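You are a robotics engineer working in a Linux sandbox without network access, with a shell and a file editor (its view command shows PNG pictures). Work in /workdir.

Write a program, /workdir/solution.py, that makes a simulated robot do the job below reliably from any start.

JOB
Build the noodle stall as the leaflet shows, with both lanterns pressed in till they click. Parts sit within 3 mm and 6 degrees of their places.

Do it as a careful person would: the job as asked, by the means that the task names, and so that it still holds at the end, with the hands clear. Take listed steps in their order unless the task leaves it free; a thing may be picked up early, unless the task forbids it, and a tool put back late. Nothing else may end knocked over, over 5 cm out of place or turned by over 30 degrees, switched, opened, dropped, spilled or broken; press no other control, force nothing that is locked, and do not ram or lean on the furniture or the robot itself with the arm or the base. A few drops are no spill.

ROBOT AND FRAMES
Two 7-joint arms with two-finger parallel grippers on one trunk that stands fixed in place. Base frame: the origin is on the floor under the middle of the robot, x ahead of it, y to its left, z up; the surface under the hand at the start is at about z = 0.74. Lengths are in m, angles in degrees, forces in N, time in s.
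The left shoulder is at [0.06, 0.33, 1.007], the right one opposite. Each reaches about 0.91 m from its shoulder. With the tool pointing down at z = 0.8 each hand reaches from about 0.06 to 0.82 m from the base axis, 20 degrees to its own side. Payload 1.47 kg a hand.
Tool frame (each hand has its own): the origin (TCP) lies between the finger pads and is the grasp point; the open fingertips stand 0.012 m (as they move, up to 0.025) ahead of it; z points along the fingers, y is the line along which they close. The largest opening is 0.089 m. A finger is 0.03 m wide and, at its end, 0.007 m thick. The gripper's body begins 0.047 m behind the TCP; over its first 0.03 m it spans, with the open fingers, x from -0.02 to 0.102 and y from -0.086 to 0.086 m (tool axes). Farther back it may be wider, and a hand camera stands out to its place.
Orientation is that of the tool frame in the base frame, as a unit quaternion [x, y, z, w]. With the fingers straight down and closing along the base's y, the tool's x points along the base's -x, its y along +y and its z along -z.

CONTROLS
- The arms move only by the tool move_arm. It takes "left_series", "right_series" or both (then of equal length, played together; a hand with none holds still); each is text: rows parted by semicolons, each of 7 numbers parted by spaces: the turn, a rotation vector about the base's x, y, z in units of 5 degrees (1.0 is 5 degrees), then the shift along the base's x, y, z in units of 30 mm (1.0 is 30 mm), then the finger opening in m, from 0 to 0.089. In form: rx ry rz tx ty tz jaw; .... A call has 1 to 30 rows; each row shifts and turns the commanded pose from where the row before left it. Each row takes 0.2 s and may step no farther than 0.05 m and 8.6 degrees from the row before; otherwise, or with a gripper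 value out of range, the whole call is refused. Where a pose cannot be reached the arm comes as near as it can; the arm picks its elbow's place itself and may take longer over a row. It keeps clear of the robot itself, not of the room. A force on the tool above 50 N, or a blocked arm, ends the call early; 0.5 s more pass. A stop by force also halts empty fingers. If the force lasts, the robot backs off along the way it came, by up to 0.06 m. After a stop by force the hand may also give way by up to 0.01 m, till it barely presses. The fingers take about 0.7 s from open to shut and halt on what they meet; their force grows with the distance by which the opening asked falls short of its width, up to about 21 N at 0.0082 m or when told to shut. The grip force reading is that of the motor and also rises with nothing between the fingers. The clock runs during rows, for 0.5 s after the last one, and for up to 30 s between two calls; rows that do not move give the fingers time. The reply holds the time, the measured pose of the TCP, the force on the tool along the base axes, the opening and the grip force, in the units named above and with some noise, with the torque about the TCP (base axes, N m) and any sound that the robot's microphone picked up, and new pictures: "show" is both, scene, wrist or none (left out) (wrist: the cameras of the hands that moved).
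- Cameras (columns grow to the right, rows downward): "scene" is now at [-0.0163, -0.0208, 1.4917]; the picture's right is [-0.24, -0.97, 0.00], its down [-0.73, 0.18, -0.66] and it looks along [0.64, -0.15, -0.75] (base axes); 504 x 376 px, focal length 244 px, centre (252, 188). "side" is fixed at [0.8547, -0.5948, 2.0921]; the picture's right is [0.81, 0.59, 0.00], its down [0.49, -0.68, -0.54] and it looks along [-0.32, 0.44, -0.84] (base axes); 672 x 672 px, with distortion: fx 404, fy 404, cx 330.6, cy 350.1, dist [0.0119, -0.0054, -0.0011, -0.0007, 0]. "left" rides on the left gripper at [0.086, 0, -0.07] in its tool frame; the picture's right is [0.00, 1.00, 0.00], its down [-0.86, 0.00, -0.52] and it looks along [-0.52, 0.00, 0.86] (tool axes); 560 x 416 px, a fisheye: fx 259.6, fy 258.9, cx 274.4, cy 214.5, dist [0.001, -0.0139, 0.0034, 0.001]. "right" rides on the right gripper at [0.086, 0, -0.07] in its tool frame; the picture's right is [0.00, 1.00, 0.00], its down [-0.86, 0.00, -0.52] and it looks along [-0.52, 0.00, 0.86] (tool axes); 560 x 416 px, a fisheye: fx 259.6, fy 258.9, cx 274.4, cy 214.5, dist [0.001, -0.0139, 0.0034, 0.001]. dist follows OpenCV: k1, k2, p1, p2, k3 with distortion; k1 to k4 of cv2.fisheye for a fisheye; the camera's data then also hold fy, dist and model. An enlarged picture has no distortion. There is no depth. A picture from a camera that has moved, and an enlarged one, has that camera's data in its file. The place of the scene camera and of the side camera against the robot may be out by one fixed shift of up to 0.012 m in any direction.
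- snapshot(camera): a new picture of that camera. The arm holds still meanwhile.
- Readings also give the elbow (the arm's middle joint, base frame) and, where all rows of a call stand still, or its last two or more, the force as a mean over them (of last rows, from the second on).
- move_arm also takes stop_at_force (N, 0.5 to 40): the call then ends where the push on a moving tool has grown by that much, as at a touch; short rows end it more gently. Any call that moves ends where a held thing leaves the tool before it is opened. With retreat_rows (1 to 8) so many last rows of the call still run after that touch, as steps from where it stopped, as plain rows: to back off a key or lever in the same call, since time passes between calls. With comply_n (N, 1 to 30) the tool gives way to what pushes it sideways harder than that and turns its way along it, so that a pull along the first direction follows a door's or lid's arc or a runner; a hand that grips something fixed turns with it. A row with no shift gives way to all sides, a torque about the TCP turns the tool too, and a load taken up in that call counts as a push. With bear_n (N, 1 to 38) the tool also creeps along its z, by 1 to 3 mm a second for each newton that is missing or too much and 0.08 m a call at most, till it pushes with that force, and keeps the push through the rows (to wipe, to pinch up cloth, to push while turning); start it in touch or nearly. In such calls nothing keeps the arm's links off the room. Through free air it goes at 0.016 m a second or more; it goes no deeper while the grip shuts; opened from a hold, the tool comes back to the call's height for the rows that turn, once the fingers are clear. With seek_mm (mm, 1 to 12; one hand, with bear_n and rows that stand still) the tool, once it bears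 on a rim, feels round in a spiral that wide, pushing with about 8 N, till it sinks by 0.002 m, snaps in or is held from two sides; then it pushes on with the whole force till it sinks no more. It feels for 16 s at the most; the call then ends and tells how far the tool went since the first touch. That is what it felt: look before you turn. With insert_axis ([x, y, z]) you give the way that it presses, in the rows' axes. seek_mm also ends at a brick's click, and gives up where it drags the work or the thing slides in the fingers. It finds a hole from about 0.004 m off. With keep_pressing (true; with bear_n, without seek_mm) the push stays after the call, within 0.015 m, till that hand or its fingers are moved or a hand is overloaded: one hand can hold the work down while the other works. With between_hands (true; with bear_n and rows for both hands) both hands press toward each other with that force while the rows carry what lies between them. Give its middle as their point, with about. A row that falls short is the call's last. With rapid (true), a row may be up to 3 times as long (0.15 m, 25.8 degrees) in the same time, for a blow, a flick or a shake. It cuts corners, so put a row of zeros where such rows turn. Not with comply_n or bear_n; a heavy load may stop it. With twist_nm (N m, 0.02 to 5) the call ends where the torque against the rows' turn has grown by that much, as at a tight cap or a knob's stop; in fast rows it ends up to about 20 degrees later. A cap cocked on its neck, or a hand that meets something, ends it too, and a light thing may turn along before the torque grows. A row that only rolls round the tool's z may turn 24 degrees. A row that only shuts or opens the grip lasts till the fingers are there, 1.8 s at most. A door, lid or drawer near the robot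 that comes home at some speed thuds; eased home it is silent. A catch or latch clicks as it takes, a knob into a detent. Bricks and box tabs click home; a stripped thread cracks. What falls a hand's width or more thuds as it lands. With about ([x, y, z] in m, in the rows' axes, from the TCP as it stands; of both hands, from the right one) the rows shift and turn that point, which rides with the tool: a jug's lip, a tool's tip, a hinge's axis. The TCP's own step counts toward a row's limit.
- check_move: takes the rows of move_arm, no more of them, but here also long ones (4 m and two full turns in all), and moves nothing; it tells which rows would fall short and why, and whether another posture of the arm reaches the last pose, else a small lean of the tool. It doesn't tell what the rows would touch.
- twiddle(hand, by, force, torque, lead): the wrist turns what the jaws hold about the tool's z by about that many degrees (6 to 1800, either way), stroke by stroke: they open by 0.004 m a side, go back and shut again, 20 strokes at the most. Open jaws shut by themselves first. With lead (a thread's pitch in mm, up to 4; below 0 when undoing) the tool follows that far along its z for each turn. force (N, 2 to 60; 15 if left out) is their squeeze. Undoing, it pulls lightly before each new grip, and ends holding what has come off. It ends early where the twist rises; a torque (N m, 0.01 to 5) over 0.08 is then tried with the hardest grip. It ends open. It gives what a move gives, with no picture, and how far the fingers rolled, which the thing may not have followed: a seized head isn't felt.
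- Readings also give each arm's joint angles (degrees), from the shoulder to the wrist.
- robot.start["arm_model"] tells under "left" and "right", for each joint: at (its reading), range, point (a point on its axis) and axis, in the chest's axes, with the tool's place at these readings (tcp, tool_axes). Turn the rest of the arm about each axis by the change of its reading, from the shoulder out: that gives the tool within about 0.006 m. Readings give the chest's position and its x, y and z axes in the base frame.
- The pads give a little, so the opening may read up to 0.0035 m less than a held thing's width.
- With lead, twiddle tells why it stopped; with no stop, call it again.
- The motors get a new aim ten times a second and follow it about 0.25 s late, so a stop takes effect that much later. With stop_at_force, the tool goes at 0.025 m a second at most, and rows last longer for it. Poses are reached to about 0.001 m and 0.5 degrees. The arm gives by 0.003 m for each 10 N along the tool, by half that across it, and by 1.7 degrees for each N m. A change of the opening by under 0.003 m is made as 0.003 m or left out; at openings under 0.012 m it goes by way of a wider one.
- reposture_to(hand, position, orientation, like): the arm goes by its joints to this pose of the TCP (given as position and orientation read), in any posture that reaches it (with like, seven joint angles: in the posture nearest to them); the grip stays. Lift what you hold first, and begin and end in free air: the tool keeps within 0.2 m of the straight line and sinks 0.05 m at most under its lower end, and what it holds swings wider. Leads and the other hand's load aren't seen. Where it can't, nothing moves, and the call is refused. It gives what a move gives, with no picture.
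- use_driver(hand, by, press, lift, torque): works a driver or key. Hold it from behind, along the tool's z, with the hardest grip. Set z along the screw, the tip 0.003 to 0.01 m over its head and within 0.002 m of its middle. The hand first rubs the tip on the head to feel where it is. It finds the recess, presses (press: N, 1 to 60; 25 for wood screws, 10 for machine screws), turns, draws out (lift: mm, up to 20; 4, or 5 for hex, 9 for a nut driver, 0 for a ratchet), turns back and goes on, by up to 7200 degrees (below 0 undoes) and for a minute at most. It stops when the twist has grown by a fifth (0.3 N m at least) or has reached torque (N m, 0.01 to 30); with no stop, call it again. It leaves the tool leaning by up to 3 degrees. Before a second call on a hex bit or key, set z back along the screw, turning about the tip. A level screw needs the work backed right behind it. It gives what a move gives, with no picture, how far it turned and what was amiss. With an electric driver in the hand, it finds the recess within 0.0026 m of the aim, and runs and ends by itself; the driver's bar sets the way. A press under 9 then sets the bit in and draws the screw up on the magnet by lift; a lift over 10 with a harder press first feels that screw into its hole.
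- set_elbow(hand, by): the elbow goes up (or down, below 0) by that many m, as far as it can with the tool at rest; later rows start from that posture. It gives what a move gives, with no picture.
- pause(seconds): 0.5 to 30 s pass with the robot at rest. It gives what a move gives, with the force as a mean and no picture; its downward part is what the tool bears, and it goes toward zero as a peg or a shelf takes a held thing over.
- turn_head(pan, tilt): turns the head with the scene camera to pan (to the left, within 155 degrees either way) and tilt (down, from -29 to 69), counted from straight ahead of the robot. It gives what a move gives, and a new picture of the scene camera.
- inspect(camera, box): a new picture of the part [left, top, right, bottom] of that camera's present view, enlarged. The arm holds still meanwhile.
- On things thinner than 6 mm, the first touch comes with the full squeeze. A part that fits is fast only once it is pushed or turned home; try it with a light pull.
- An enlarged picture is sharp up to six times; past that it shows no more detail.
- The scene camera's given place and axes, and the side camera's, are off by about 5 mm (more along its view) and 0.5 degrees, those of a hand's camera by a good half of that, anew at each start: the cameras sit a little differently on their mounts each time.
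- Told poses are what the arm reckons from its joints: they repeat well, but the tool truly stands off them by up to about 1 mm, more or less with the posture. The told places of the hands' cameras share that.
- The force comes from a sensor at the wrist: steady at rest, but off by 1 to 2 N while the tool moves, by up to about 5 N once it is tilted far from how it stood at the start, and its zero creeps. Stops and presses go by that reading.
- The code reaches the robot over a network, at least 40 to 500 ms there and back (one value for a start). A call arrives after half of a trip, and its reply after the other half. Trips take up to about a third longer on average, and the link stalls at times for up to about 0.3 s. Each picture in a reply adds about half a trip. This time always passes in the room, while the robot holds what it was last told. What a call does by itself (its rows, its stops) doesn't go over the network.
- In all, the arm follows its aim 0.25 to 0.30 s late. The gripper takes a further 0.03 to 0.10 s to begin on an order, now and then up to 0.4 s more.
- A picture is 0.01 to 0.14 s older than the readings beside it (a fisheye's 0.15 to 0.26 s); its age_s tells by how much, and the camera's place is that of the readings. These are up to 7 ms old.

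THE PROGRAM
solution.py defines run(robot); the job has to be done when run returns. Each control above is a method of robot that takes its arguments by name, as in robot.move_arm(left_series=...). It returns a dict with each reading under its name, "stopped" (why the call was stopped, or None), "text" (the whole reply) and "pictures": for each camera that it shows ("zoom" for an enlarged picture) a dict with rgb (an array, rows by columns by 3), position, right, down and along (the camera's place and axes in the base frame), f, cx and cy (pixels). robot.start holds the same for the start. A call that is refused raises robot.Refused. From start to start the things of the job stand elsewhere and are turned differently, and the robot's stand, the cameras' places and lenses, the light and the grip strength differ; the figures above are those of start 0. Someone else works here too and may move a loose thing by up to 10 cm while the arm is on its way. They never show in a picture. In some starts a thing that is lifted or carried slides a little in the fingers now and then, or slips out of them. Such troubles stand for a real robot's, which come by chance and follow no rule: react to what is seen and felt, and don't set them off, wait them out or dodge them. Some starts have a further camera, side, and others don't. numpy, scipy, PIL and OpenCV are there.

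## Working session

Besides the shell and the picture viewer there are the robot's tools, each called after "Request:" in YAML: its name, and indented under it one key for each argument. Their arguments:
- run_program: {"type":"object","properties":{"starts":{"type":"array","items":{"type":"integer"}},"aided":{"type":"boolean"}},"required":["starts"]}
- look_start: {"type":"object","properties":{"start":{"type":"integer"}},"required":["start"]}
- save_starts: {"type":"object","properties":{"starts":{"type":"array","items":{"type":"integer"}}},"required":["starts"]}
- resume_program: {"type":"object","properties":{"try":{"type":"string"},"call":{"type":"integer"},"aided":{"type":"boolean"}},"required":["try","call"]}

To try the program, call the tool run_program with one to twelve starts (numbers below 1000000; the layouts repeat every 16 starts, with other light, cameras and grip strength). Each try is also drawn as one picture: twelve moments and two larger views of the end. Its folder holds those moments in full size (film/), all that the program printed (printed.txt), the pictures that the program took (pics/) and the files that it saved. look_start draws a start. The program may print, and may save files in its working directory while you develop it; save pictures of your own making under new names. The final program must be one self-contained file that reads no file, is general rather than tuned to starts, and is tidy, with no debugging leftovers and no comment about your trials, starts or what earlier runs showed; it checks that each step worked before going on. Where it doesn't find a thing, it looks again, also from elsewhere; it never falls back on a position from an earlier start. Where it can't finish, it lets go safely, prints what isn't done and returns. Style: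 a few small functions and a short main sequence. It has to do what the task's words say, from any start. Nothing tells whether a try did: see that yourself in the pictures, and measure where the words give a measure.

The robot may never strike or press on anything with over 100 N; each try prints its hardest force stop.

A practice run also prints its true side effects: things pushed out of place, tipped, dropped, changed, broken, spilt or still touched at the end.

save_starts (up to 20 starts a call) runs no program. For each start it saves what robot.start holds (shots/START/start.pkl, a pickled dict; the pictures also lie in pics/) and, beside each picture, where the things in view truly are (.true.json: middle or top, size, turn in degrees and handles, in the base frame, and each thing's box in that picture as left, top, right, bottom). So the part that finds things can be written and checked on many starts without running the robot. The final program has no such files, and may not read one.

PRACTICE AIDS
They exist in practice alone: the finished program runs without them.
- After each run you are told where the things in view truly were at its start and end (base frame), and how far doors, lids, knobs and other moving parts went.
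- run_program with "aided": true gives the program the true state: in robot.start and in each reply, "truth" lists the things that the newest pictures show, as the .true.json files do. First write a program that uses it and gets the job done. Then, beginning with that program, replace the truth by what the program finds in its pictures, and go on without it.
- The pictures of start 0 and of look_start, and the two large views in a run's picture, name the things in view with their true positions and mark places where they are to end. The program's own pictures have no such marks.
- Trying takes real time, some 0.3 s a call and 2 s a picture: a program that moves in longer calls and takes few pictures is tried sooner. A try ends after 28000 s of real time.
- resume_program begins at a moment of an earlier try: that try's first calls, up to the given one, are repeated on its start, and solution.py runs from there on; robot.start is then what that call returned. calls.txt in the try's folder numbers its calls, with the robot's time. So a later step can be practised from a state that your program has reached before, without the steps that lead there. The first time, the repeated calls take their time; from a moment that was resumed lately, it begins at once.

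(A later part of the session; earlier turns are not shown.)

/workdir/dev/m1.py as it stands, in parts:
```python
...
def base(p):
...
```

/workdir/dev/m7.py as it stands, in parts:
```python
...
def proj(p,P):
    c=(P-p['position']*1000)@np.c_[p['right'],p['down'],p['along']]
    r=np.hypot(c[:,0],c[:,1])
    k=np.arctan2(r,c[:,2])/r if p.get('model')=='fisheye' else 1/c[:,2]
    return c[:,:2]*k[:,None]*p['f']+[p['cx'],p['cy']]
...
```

```bash
mkdir -p /workdir/src && cd /workdir && cat > src/a_geometry.py <<'E'
"""Build the noodle stall in the leaflet's order.

Every part has a model made of convex solids. Parts are found by their colours, measured by
fitting the model's edges to the hand cameras' pictures, and put in with guarded moves.
Lengths are in mm, angles in degrees, and poses are 4 x 4 matrices.
"""
from functools import lru_cache
from itertools import product

import cv2
import numpy as np
from numpy.linalg import inv, norm
from scipy.spatial import ConvexHull
from scipy.spatial.transform import Rotation

X, Y, Z = np.eye(3)


class Trouble(Exception):
    """A step did not work."""


# ---------------------------------------------------------------- poses and solids

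def dot(a, b):
    return (a * b).sum(-1)


def unit(v):
    return v / np.maximum(norm(v, axis=-1, keepdims=True), 1e-9)


def pose(at=(0, 0, 0), turn=(0, 0, 0)):
    """Pose from a position and a rotation vector; stacks of them give a stack of poses."""
    at, turn = np.broadcast_arrays(np.asarray(at, float), np.asarray(turn, float))
    T = np.zeros(at.shape[:-1] + (4, 4))
    turns = Rotation.from_rotvec(turn.reshape(-1, 3).copy(), degrees=True)
    T[..., :3, :3] = turns.as_matrix().reshape(at.shape + (3,))
    T[..., :3, 3], T[..., 3, 3] = at, 1
    return T


def spins(angles):
    return pose(turn=np.multiply.outer(angles, Z))


def rotvec(T):
    return Rotation.from_matrix(T[..., :3, :3]).as_rotvec(degrees=True)


def angle(a, b):
    return np.degrees(np.arctan2(norm(np.cross(a, b), axis=-1), dot(a, b)))


def swing(a, b):
    """Rotation vector of the shortest turn from direction a to direction b."""
    return unit(np.cross(a, b) + 1e-7 * np.cross(a, X + 2 * Y)) * angle(a, b)[..., None]


def carry(T, points):
    moved = np.atleast_2d(points) @ np.swapaxes(T[..., :3, :3], -1, -2) + T[..., None, :3, 3]
    return moved[..., 0, :] if np.ndim(points) == 1 else moved


def raised(T, height):
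    return pose(np.multiply.outer(height, Z)) @ T


def along_edges(edges, step):
    """Evenly spaced points on the edges, and the edges' directions there."""
    ways = edges[:, 1] - edges[:, 0]
    ends = np.cumsum(norm(ways, axis=1))
    marks = np.arange(step / 2, ends[-1] if len(ends) else 0, step)
    i = np.searchsorted(ends, marks)
    return edges[i, 1] - unit(ways[i]) * (ends[i] - marks)[:, None], unit(ways[i])


class Solid:
    """A convex solid lofted through rings. An edge is two ends and two face normals."""

    def __init__(self, colour, *rings):
        v = np.array(rings, float)
        w = np.roll(v, -1, 1)
        sides = unit(np.cross((w - v)[:-1] + (w - v)[1:], np.diff(v + w, axis=0)))
        caps = unit(np.cross(v, w).sum(1))[:, None].repeat(v.shape[1], 1)
        faces = np.concatenate([-caps[:1], sides, caps[-1:]])
        around = np.stack([v, w, faces[:-1], faces[1:]], 2)
        lengthwise = np.stack([v[:-1], v[1:], sides, np.roll(sides, 1, 1)], 2)
        self.colour, self.corners = colour, v.reshape(-1, 3)
        self.edges = np.concatenate([around, lengthwise]).reshape(-1, 4, 3)
        self.hull = ConvexHull(self.corners)
        self.planes = np.unique(self.hull.equations.round(5), axis=0)
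        self.centre = self.corners.mean(0)
        self.radius = norm(self.corners - self.centre, axis=1).max()

    def depth(self, points):
        """How far inside the solid each point lies."""
        return -(points @ self.planes[:, :3].T + self.planes[:, 3]).max(-1)

    def hides(self, points, eye):
        outside = points @ self.planes[:, :3].T + self.planes[:, 3] + 0.3
        slope = (eye - points) @ self.planes[:, :3].T
        crossing = -outside / np.where(slope == 0, 1e-9, slope)
        return np.where(slope < 0, crossing, 0).max(1) < np.where(slope >= 0, crossing, 1).min(1)

    def skin(self, area):
        """Points strewn over the surface, one for each such area, and their normals."""
        rng = np.random.default_rng(0)
        triangles = self.corners[self.hull.simplices]
        sizes = norm(np.cross(*(triangles[:, 1:] - triangles[:, :1]).swapaxes(0, 1)), axis=1) / 2
        i = np.searchsorted(np.cumsum(sizes), np.arange(area / 2, sizes.sum(), area))
        weights = rng.dirichlet(np.ones(3), len(i))
        return (triangles[i] * weights[..., None]).sum(1), self.hull.equations[i, :3]


class Shape:
    """Solids, with the outlines of holes (marks) in their top faces."""

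    def __init__(self, *solids, marks=()):
        rims = [np.stack([m, np.roll(m, -1, 0), 0 * m + Z, 0 * m - Z], 1) for m in marks]
        self.solids = solids
        self.edges = np.concatenate([s.edges for s in solids] + rims)
        self.corners = np.concatenate([s.corners for s in solids])
        area = sum(s.hull.area for s in solids) / 300
        skins = [s.skin(area) for s in solids]
        self.skin, self.normals = (np.concatenate(column) for column in zip(*skins))
        self.colours = np.repeat([s.colour for s in solids], [len(p) for p, _ in skins])
        sharp = self.edges[dot(self.edges[:, 2], self.edges[:, 3]) < 0.85]
        self.outline = np.concatenate([self.corners, along_edges(sharp, 5)[0], self.skin])

    def contains(self, points):
        return any((s.depth(points) > 0).any() for s in self.solids)


def circle(radius, z, x=0, y=0):
    a = np.radians(np.arange(0, 360, 15))
    return np.c_[np.cos(a), np.sin(a), 0 * a] * radius * 1.005 + (x, y, z)


def oblong(dx, dy, z, x=0, y=0):
    return np.array([(-1, -1, 0), (1, -1, 0), (1, 1, 0), (-1, 1, 0)]) * (dx / 2, dy / 2, 0) + (x, y, z)


def box(colour, dx, dy, bottom, top, x=0, y=0):
    return Solid(colour, oblong(dx, dy, bottom, x, y), oblong(dx, dy, top, x, y))


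def lathe(colour, *profile, x=0, y=0):
    return Solid(colour, *(circle(radius, z, x, y) for radius, z in profile))


def sheet(colour, thickness, *outline):
    """A flat piece standing across x, from its outline in (y, z)."""
    return Solid(colour, *([(x, y, z) for y, z in outline] for x in (-thickness / 2, thickness / 2)))


def beam(colour, length, *outline):
    """A piece lying along y, from its outline in (x, z)."""
    return Solid(colour, *([(x, y, z) for x, z in outline] for y in (length / 2, -length / 2)))
E
cat > src/b_kit.py <<'E'


# ---------------------------------------------------------------- the kit

WOOD, BROWN, BLUE, RED, TEAL, NAVY, BLACK, WHITE, MAT, TABLE, KNOWN = range(11)
MAT_TOP, TABLE_TOP = -18, -27
PAIR = (-1, 1)


class Kind:
    """A sort of part. It stands on its origin and is gripped across its x axis at its hub.

    colour    what it is searched by
    bites     how far the fingertips may pass the hub, best first
    shifts    how far along y from the hub it may be gripped
    sink      how far it goes down from meeting the stall until it is seated
    turns     the turns about z that leave it the same
    downs     its directions that can point down when it lies about
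    """

    def __init__(self, name, shape, colour, hub=0, width=0, bites=(), shifts=(0,), sink=12,
                 turns=(0, 180), downs=(-Z, X)):
        self.name, self.shape, self.colour, self.hub, self.width = name, shape, colour, hub * Z, width
        self.bites, self.shifts, self.sink = bites, shifts, sink
        self.turns, self.round = spins(turns), len(turns) > 2
        self.rests = [self.rest(down) for down in downs]

    def rest(self, down):
        """Its pose on a level floor at z = 0, with the hub over the origin."""
        planes = ConvexHull(self.shape.corners).equations
        clearance = -(planes[:, :3] @ self.shape.skin.mean(0) + planes[:, 3])
        face = planes[np.argmax(planes[:, :3] @ down / clearance), :3]
        T = pose(turn=swing(face, -Z)) @ pose(-self.hub)
        return raised(T, -carry(T, self.shape.corners)[:, 2].min())


def card(colour, length, height):
    y = length / 2
    return Shape(sheet(colour, 4, (2 - y, 0), (y - 2, 0), (y, 2), (y, height), (-y, height), (-y, 2)))


def rails(x, y, length, gap):
    return [box(WOOD, 6, length, MAT_TOP, MAT_TOP + 12.5, x + side * (gap + 6) / 2, y) for side in PAIR]


def bushing(x, y, radius):
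    return lathe(WOOD, (radius, MAT_TOP), (radius, MAT_TOP + 12), x=x, y=y)


ANY = range(0, 360, 15)
STOOL = Kind("stool", Shape(lathe(WOOD, (4, 0), (5, 1), (5, 32)),
                            lathe(BLUE, (12, 32), (12, 40.3), (10.6, 42))),
             BLUE, 36.5, 24, (8, 5, 3), turns=ANY, downs=(-Z, X, Z))
LANTERN = Kind("lantern", Shape(lathe(WOOD, (2.2, 0), (3, 1), (3, 12)), lathe(BLACK, (5.5, 12), (5.5, 15.5)),
                                lathe(BLACK, (3.5, 15.5), (3.5, 45.5)), lathe(BLACK, (6, 77.5), (6, 80.5)),
                                lathe(RED, (6, 45.5), (10.3, 49), (12, 55.5), (12, 67.5), (10.3, 74), (6, 77.5))),
               RED, 61.5, 24, (10, 7, 4), turns=ANY, downs=(X,))
POT = Kind("pot", Shape(lathe(BLACK, (10, 0), (11, 1), (11, 22)), lathe(WOOD, (12, 22), (12, 25)),
                        lathe(WOOD, (3, 25), (3, 31))),
           WOOD, 22, 24, (10, 6, 3), sink=7, turns=ANY)
POST = Kind("post", Shape(lathe(WOOD, (4.5, 0), (6, 1.5), (6, 124)), lathe(WOOD, (3.5, 124), (3.5, 134), (1.9, 136))),
            WOOD, 110, 12, (22, 10, 4), turns=ANY, downs=(X,))
BLOCK = Kind("counter block", Shape(Solid(BROWN, oblong(19, 129, 0), oblong(22, 132, 1.5), oblong(22, 132, 52))),
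             BROWN, 42, 22, (12, 6), (0, -15, 15))
PLANK = Kind("counter plank", Shape(box(WOOD, 36, 188, 0, 7),
                                    marks=[circle(11.5, 7), circle(6.75, 7, y=80), circle(6.75, 7, y=-80)]),
             WOOD, 3.5, 36, (7.5, 4.5), (0, -20, 20), sink=84, downs=(-Z,))
GABLE = Kind("gable beam", Shape(sheet(BROWN, 14, (-54, 0), (54, 0), (54, 27.8), (0, 50.5), (-54, 27.8)),
                                 *(box(BROWN, 14, 9.4, 0, 11, y=side * 58.7) for side in PAIR),
                                 *(box(BROWN, 14, 5.6, 0, 18, y=side * 66.2) for side in PAIR)),
             BROWN, 34, 14, (12, 6), (0, -12, 12))
CURTAIN = Kind("curtain", Shape(box(WOOD, 6, 186, 36, 42), box(NAVY, 2, 136, 0, 36)),
               NAVY, 39, 6, (9, 5), (0, -15, 15), sink=7, turns=(0,), downs=(X, -X))
ROOF = Kind("roof", Shape(beam(TEAL, 200, (-72, 3.5), (-70.5, 0), (0, 30.5), (0, 34.5)),
                          beam(TEAL, 200, (0, 34.5), (0, 30.5), (70.5, 0), (72, 3.5)),
                          box(BROWN, 14, 200, 31.5, 49.5), marks=[oblong(4.5, 85.2, 49.5)]),
            TEAL, 42, 14, (8, 5, 2), (0, -20, 20), sink=4, turns=(0,), downs=(-Z,))
MENU = Kind("menu wall", card(WOOD, 136, 108), WOOD, 98, 4, (15, 8), (0, -15, 15), turns=(0,), downs=(X, -X))
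WINDOW = Kind("window wall", card(WOOD, 64, 78), WOOD, 68, 4, (15, 8), downs=(X,))
SIGN = Kind("sign", card(WHITE, 84, 42), WHITE, 32, 4, (12, 6), sink=10, turns=(0,), downs=(X, -X))

# The base and the bench round it, measured from the middle of the four post holes.
BASE = Kind("base", Shape(box(WOOD, 170, 200, MAT_TOP, 0, x=-20), marks=[
    *(circle(6.2, 0, x, y) for x in (-48, 48) for y in (-80, 80)),
    *(circle(5.2, 0, -87, y) for y in (-46, 0, 46)), *(circle(3.15, 0, -87, y) for y in (-86, 86)),
    *(oblong(65.1, 4.4, 0, 5, y) for y in (-80, 80)), oblong(4.4, 137.1, 0, 48), oblong(23.2, 133.2, 0, -48)]),
    WOOD, turns=(0,), downs=(-Z,))
BENCH = Kind("bench", Shape(
    box(MAT, 327, 836, TABLE_TOP, MAT_TOP, -75.5),
    *(box(WOOD, 48, 8, MAT_TOP, -8, -210, y) for y in (-40, 50)),
    *rails(-163, -270, 111, 3), *rails(-115, 300, 110, 4.5), *rails(-211, 300, 68, 4.5),
    *rails(-163, 250, 50, 4.5), *rails(-163, 350, 50, 4.5),
    *(bushing(55, y, 12) for y in (-165, -225, -285, -345)), *(bushing(-5, y, 11) for y in (-165, -225, -285)),
    bushing(-5, -345, 9), bushing(-65, -345, 9),
    box(BLUE, 280, 270, TABLE_TOP, 80, 245, -490), box(WHITE, 1200, 100, TABLE_TOP, 2000, 0, -675)), MAT)
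LEAFLET = Kind("leaflet", Shape(beam(WHITE, 420, (0, 0), (110, 0), (102, 279))), WHITE, turns=(0,), downs=(-Z,))

# What is packed: in a rack (x, y, z) or loose (None).
PACKED = [(ROOF, None), (BLOCK, None), *[(GABLE, None)] * 2, *[(LANTERN, None)] * 2, *[(STOOL, None)] * 3,
          (POT, None), (PLANK, (-210, 5, -8)), (CURTAIN, (-163, -270, MAT_TOP)), (MENU, (-115, 300, MAT_TOP)),
          (SIGN, (-211, 300, MAT_TOP)), *((WINDOW, (-163, y, MAT_TOP)) for y in (250, 350)),
          *((POST, (55, y, MAT_TOP)) for y in (-165, -225, -285, -345))]

# The leaflet's steps: what goes where on the base.
STEPS = [(BLOCK, pose((-48, 0, -12))), *((STOOL, pose((-87, y, -12))) for y in (0, 46, -46)),
         (MENU, pose((48, 0, -12))), *((WINDOW, pose((5, y, -12), 90 * Z)) for y in (-80, 80)),
         *((POST, pose((x, y, -12))) for x in (48, -48) for y in (80, -80)),
         (PLANK, pose((-48, 0, 40))),
         (POT, pose((-48, 0, 40))), *((LANTERN, pose((-87, y, -12))) for y in (86, -86)),
         *((GABLE, pose((0, y, 112), 90 * Z)) for y in (80, -80)),
         (CURTAIN, pose((-58.7, 0, 87))), (ROOF, pose((0, 0, 132))), (SIGN, pose((0, 0, 171.5)))]


class Thing:
    """A part, or anything else that is in the way, and where it is (None: not known)."""

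    def __init__(self, kind, T=None):
        self.kind, self.shape, self.T, self.goal = kind, kind.shape, T, None

    @property
    def hub(self):
        return carry(self.T, self.kind.hub)

    @property
    def corners(self):
        return carry(self.T, self.shape.corners)

    def aligned(self, goal):
        """Of the poses that are as good as the goal, the one nearest to the present pose."""
        choices = goal @ (spins(np.arange(0, 360, 0.25)) if self.kind.round else self.kind.turns)
        return choices[np.argmin(norm(rotvec(inv(choices) @ self.T), axis=1))]

    def error(self, goal):
        """How far its middle is from that pose, and by how much it is turned from it."""
        offset = inv(self.aligned(goal)) @ self.T
        middle = (self.shape.corners.min(0) + self.shape.corners.max(0)) / 2
        return norm(carry(offset, middle) - middle), norm(rotvec(offset))
E
cat > src/c_vision.py <<'E'


# ---------------------------------------------------------------- seeing

# Colours as (log red/green, log blue/green).
PALETTE = [(WOOD, 0.3, -0.65), (WOOD, 0.42, -0.95), (BROWN, 0.75, -0.6), (BROWN, 1.0, -0.6),
           (RED, 2.0, -0.2), (BLUE, -0.75, 0.45), (TEAL, -0.85, -0.12), (NAVY, -0.15, 0.45),
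           (WHITE, 0.05, -0.1), (MAT, -0.1, -0.16), (TABLE, 0.16, -0.32)]


def camera_pose(picture):
    T = pose(np.array(picture["position"]) * 1000)
    axes = np.column_stack([picture[axis] for axis in ("right", "down", "along")])
    T[:3, :3] = Rotation.from_matrix(axes).as_matrix()
    return T


class View:
    """An enlarged picture (these have no distortion) with its camera's pose and what hangs before it."""

    def __init__(self, picture, correction=np.eye(4), screens=()):
        self.rgb, self.screens = picture["rgb"].astype(np.float32), list(screens)
        self.T = camera_pose(picture) @ correction
        self.f, self.centre = picture["f"], np.array([picture["cx"], picture["cy"]]) - 0.5
        self.size = np.array(self.rgb.shape[1::-1])
        self.tones = cv2.GaussianBlur(16 * np.sqrt(self.rgb + 4), (0, 0), 0.8)

    def project(self, points, camera=None):
        local = carry(inv(self.T if camera is None else camera), points)
        return local[..., :2] / np.maximum(local[..., 2:], 1) * self.f + self.centre

    def shows(self, pixels, border=0):
        return ((pixels >= border) & (pixels <= self.size - 1 - border)).all(-1)

    def on_level(self, pixels, z):
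        rays = np.c_[(pixels - self.centre) / self.f, np.ones(len(pixels))] @ self.T[:3, :3].T
        return self.T[:3, 3] + rays * (z - self.T[2, 3]) / np.minimum(rays[:, 2:], -0.01)

    def colours(self, known):
        """Each pixel's colour name, or KNOWN where a known thing of that colour accounts for it."""
        smooth = cv2.GaussianBlur(self.rgb, (0, 0), 1) + 3
        red, blue = (np.log(smooth[..., i] / smooth[..., 1]) for i in (0, 2))
        nearest = np.argmin([(red - r) ** 2 + (blue - b) ** 2 for _, r, b in PALETTE], 0)
        names = np.array([name for name, _, _ in PALETTE])[nearest]
        names[np.isin(names, (MAT, WHITE, TABLE)) & (smooth.max(2) < 30)] = BLACK
        names[(names == WHITE) & (smooth.max(2) < 110)] = MAT
        for thing in known + self.screens:
            for solid in thing.shape.solids:
                if solid.colour != MAT and solid.radius < 300:
                    names[self.covered(carry(thing.T, solid.corners)) & (names == solid.colour)] = KNOWN
        return names

    def covered(self, corners):
        mask = np.zeros(self.rgb.shape[:2], np.uint8)
        hull = cv2.convexHull(self.project(corners).clip(-2e4, 2e4).round().astype(np.int32))
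        cv2.fillConvexPoly(mask, hull, 1)
        return cv2.polylines(mask, [hull], True, 1, 4) > 0

    def contrast(self, pixels, normals, reach):
        """The strength of edges across each normal, from -reach to reach pixels."""
        line = pixels[:, None] + np.arange(-reach - 1, reach + 2)[:, None] * normals[:, None]
        aside = normals[:, None, ::-1] * (1.5, -1.5)
        tones = sum(cv2.remap(self.tones, (line + k * aside).astype(np.float32), None, cv2.INTER_LINEAR,
                              borderMode=cv2.BORDER_REPLICATE) for k in (-1, 0, 1))
        return norm(tones[:, 2:] - tones[:, :-2], axis=2) / 6


def hidden(points, eye, things):
    """Which points these things hide from the eye."""
    result = np.zeros(len(points), bool)
    for thing in things:
        local, origin = carry(inv(thing.T), points), carry(inv(thing.T), eye)
        rays = unit(local - origin)
        for solid in thing.shape.solids:
            near = ~result & (norm(np.cross(rays, solid.centre - origin), axis=1) < solid.radius)
            if near.any() and solid.depth(origin) < 0:
                result[near] = solid.hides(local[near], origin)
    return result


def visible_edges(thing, view, others):
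    """Points on the thing's edges that the view should show, and the edges' normals in the picture."""
    edges, eye = thing.shape.edges, carry(inv(thing.T), view.T[:3, 3])
    first, second = (dot(edges[:, i], eye - edges[:, 0]) > 0 for i in (2, 3))
    drawn = (first != second) | (first & (dot(edges[:, 2], edges[:, 3]) < 0.85))
    points, ways = along_edges(edges[drawn], 4 * norm(eye - thing.kind.hub) / view.f)
    points, ahead = carry(thing.T, points), carry(thing.T, points + ways)
    keep = view.shows(view.project(points), 5)
    keep[keep] = ~hidden(points[keep], view.T[:3, 3], [thing] + others + view.screens)
    return points[keep], unit(view.project(ahead[keep]) - view.project(points[keep]))[:, ::-1] * (1, -1)


def nearest_edges(contrast, expected, window):
    """For each row of contrast: the offset of the edge that suits the expected one, and its strength."""
    before, peak, after = contrast[:, :-2], contrast[:, 1:-1], contrast[:, 2:]
    offsets = np.arange(peak.shape[1]) - peak.shape[1] // 2
    offsets = offsets + (0.5 * (before - after) / np.minimum(before - 2 * peak + after, -1e-6)).clip(-1, 1)
    strength = np.where((peak >= before) & (peak > after) & (peak > 2), peak / (peak + 4), 0)
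    best = np.argmax(strength * np.exp(-0.5 * ((offsets - expected[:, None]) / window) ** 2), 1)
    rows = np.arange(len(best))
    return offsets[rows, best], strength[rows, best]


def best_match(contrast, jacobian, spread):
    """The step within the spread that lays the most model points on edges."""
    rng, step = np.random.default_rng(0), np.zeros(len(spread))
    chosen = rng.permutation(len(contrast))[:300]
    strength, jacobian = (contrast / (contrast + 6))[chosen].astype(np.float32), jacobian[chosen]
    reach = strength.shape[1] // 2
    for share, blur in ((1, 2.5), (0.35, 1.5), (0.12, 0.7)):
        smooth = cv2.GaussianBlur(strength, (0, 1), blur)
        trials = step + rng.normal(size=(3000, len(spread))) * spread * share * rng.uniform(0.1, 1.3, (3000, 1))
        columns = (trials @ jacobian.T + reach).round().clip(0, 2 * reach).astype(int)
        scores = smooth[np.arange(len(smooth)), columns].mean(1) - 0.004 * ((trials / spread) ** 2).sum(1)
        step = trials[np.argmax(scores)]
    return step


def fit(thing, views, others, spread, axes=np.eye(4), camera_spread=(0,) * 6):
    """Move the thing until its edges lie on the pictures' edges; return the share of them that do.

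    spread says how far its pose may be off, in shifts along and turns about the given axes.
    With camera_spread, one correction to the views' cameras is found and applied as well.
    """
    frame = pose(thing.hub, rotvec(axes))
    spread = np.r_[spread, camera_spread].astype(float)
    basis, spread = np.eye(12)[spread > 0], spread[spread > 0]
    total = np.zeros(len(spread))

    def motions(step):
        twist = step @ basis
        return frame @ pose(twist[:3], twist[3:6]) @ inv(frame), pose(twist[6:9], twist[9:])

    nudges = [motions(step) for step in 0.1 * np.eye(len(spread))]
    for reach in (45, 8, 6):
        jacobian, contrast = [], []
        for view in views:
            points, normals = visible_edges(thing, view, others)
            if len(points):
                pixels = view.project(points)
                jacobian.append(np.column_stack([dot(view.project(carry(move, points), view.T @ camera) - pixels,
                                                     normals) * 10 for move, camera in nudges]))
                contrast.append(view.contrast(pixels, normals, reach))
        if sum(map(len, contrast)) < 15:
            return 0.0
        jacobian, contrast = np.concatenate(jacobian), np.concatenate(contrast)
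        step = best_match(contrast, jacobian, spread) if reach > 8 else 0 * total
        for window in (3, 2, 1.5, 1, 1):
            offsets, strength = nearest_edges(contrast, jacobian @ step, window)
            weighted = jacobian.T * strength / (1 + ((offsets - jacobian @ step) / (0.6 * window)) ** 2) ** 2
            step = np.linalg.solve(weighted @ jacobian + np.diag(spread ** -2), weighted @ offsets - total / spread ** 2)
        move, camera = motions(step)
        total, thing.T = total + step, move @ thing.T
        for view in views:
            view.T = view.T @ camera
    return float(np.mean((strength > 0) & (np.abs(offsets - jacobian @ step) < 1.2)))


def colour_fill(shape, poses, views, colours):
    """For each pose, how well the pictures' colours bear the shape out, from -1 to 1."""
    gain, weight = np.zeros(len(poses)), np.full(len(poses), 10.0)
    points, normals = carry(poses, shape.skin), shape.normals @ poses[:, :3, :3].swapaxes(1, 2)
    for view, names in zip(views, colours):
        pixels = view.project(points)
        facing = dot(normals, unit(view.T[:3, 3] - points)).clip(0) * view.shows(pixels)
        u, v = np.moveaxis(pixels.clip(0, view.size - 1).round().astype(int), -1, 0)
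        seen = names[v, u]
        gain += dot(facing, 1.0 * (seen == shape.colours) - np.isin(seen, (MAT, TABLE)))
        weight += facing.sum(1)
    return gain / weight


def guesses(kind, views, colours, floor):
    """Likely poses of a loose thing, best first. floor gives the height under points (NaN: not there)."""
    rng, found = np.random.default_rng(0), []
    grid = np.ptp(kind.shape.corners, axis=0).max() / 12 + 3
    patches = [np.argwhere(cv2.erode((names == kind.colour).astype(np.uint8), np.ones((3, 3))))[::2, ::-1]
               for names in colours]

    def placed(rest, places):
        at = np.c_[places[:, :2], np.nan_to_num(floor(places), nan=floor(None))]
        return pose(at, places[:, 2:] * Z) @ rest

    for rest in kind.rests:
        height = floor(None) + carry(rest, kind.hub)[2]
        spots = np.concatenate([view.on_level(pixels, height)[:, :2] for view, pixels in zip(views, patches)])
        cells, counts = np.unique((spots[np.isfinite(floor(spots))] / grid).round(), axis=0, return_counts=True)
        yaws = [0] if kind.round and abs(rest[2, 2]) > 0.9 else range(0, 360 if kind.round else 180, 15)
        places = np.array([(*cell * grid, yaw) for cell in cells[np.argsort(-counts)[:3000 // len(yaws)]] for yaw in yaws])
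        if len(places):
            fills = colour_fill(kind.shape, placed(rest, places), views, colours)
            for _ in range(3):
                place = places[np.argmax(fills)]
                fills[norm(places[:, :2] - place[:2], axis=1) < 2.5 * grid] = -2
                for share in (1, 0.5, 0.2):
                    trials = place + rng.normal(size=(200, 3)) * (grid, grid, 12) * share * (np.arange(200) > 0)[:, None]
                    scores = colour_fill(kind.shape, placed(rest, trials), views, colours)
                    place = trials[np.argmax(scores)]
                found.append((scores.max(), placed(rest, place[None])[0]))
    return [T for fill, T in sorted(found, key=lambda guess: -guess[0]) if fill > 0.2]
E
```

```text
(no output)
```

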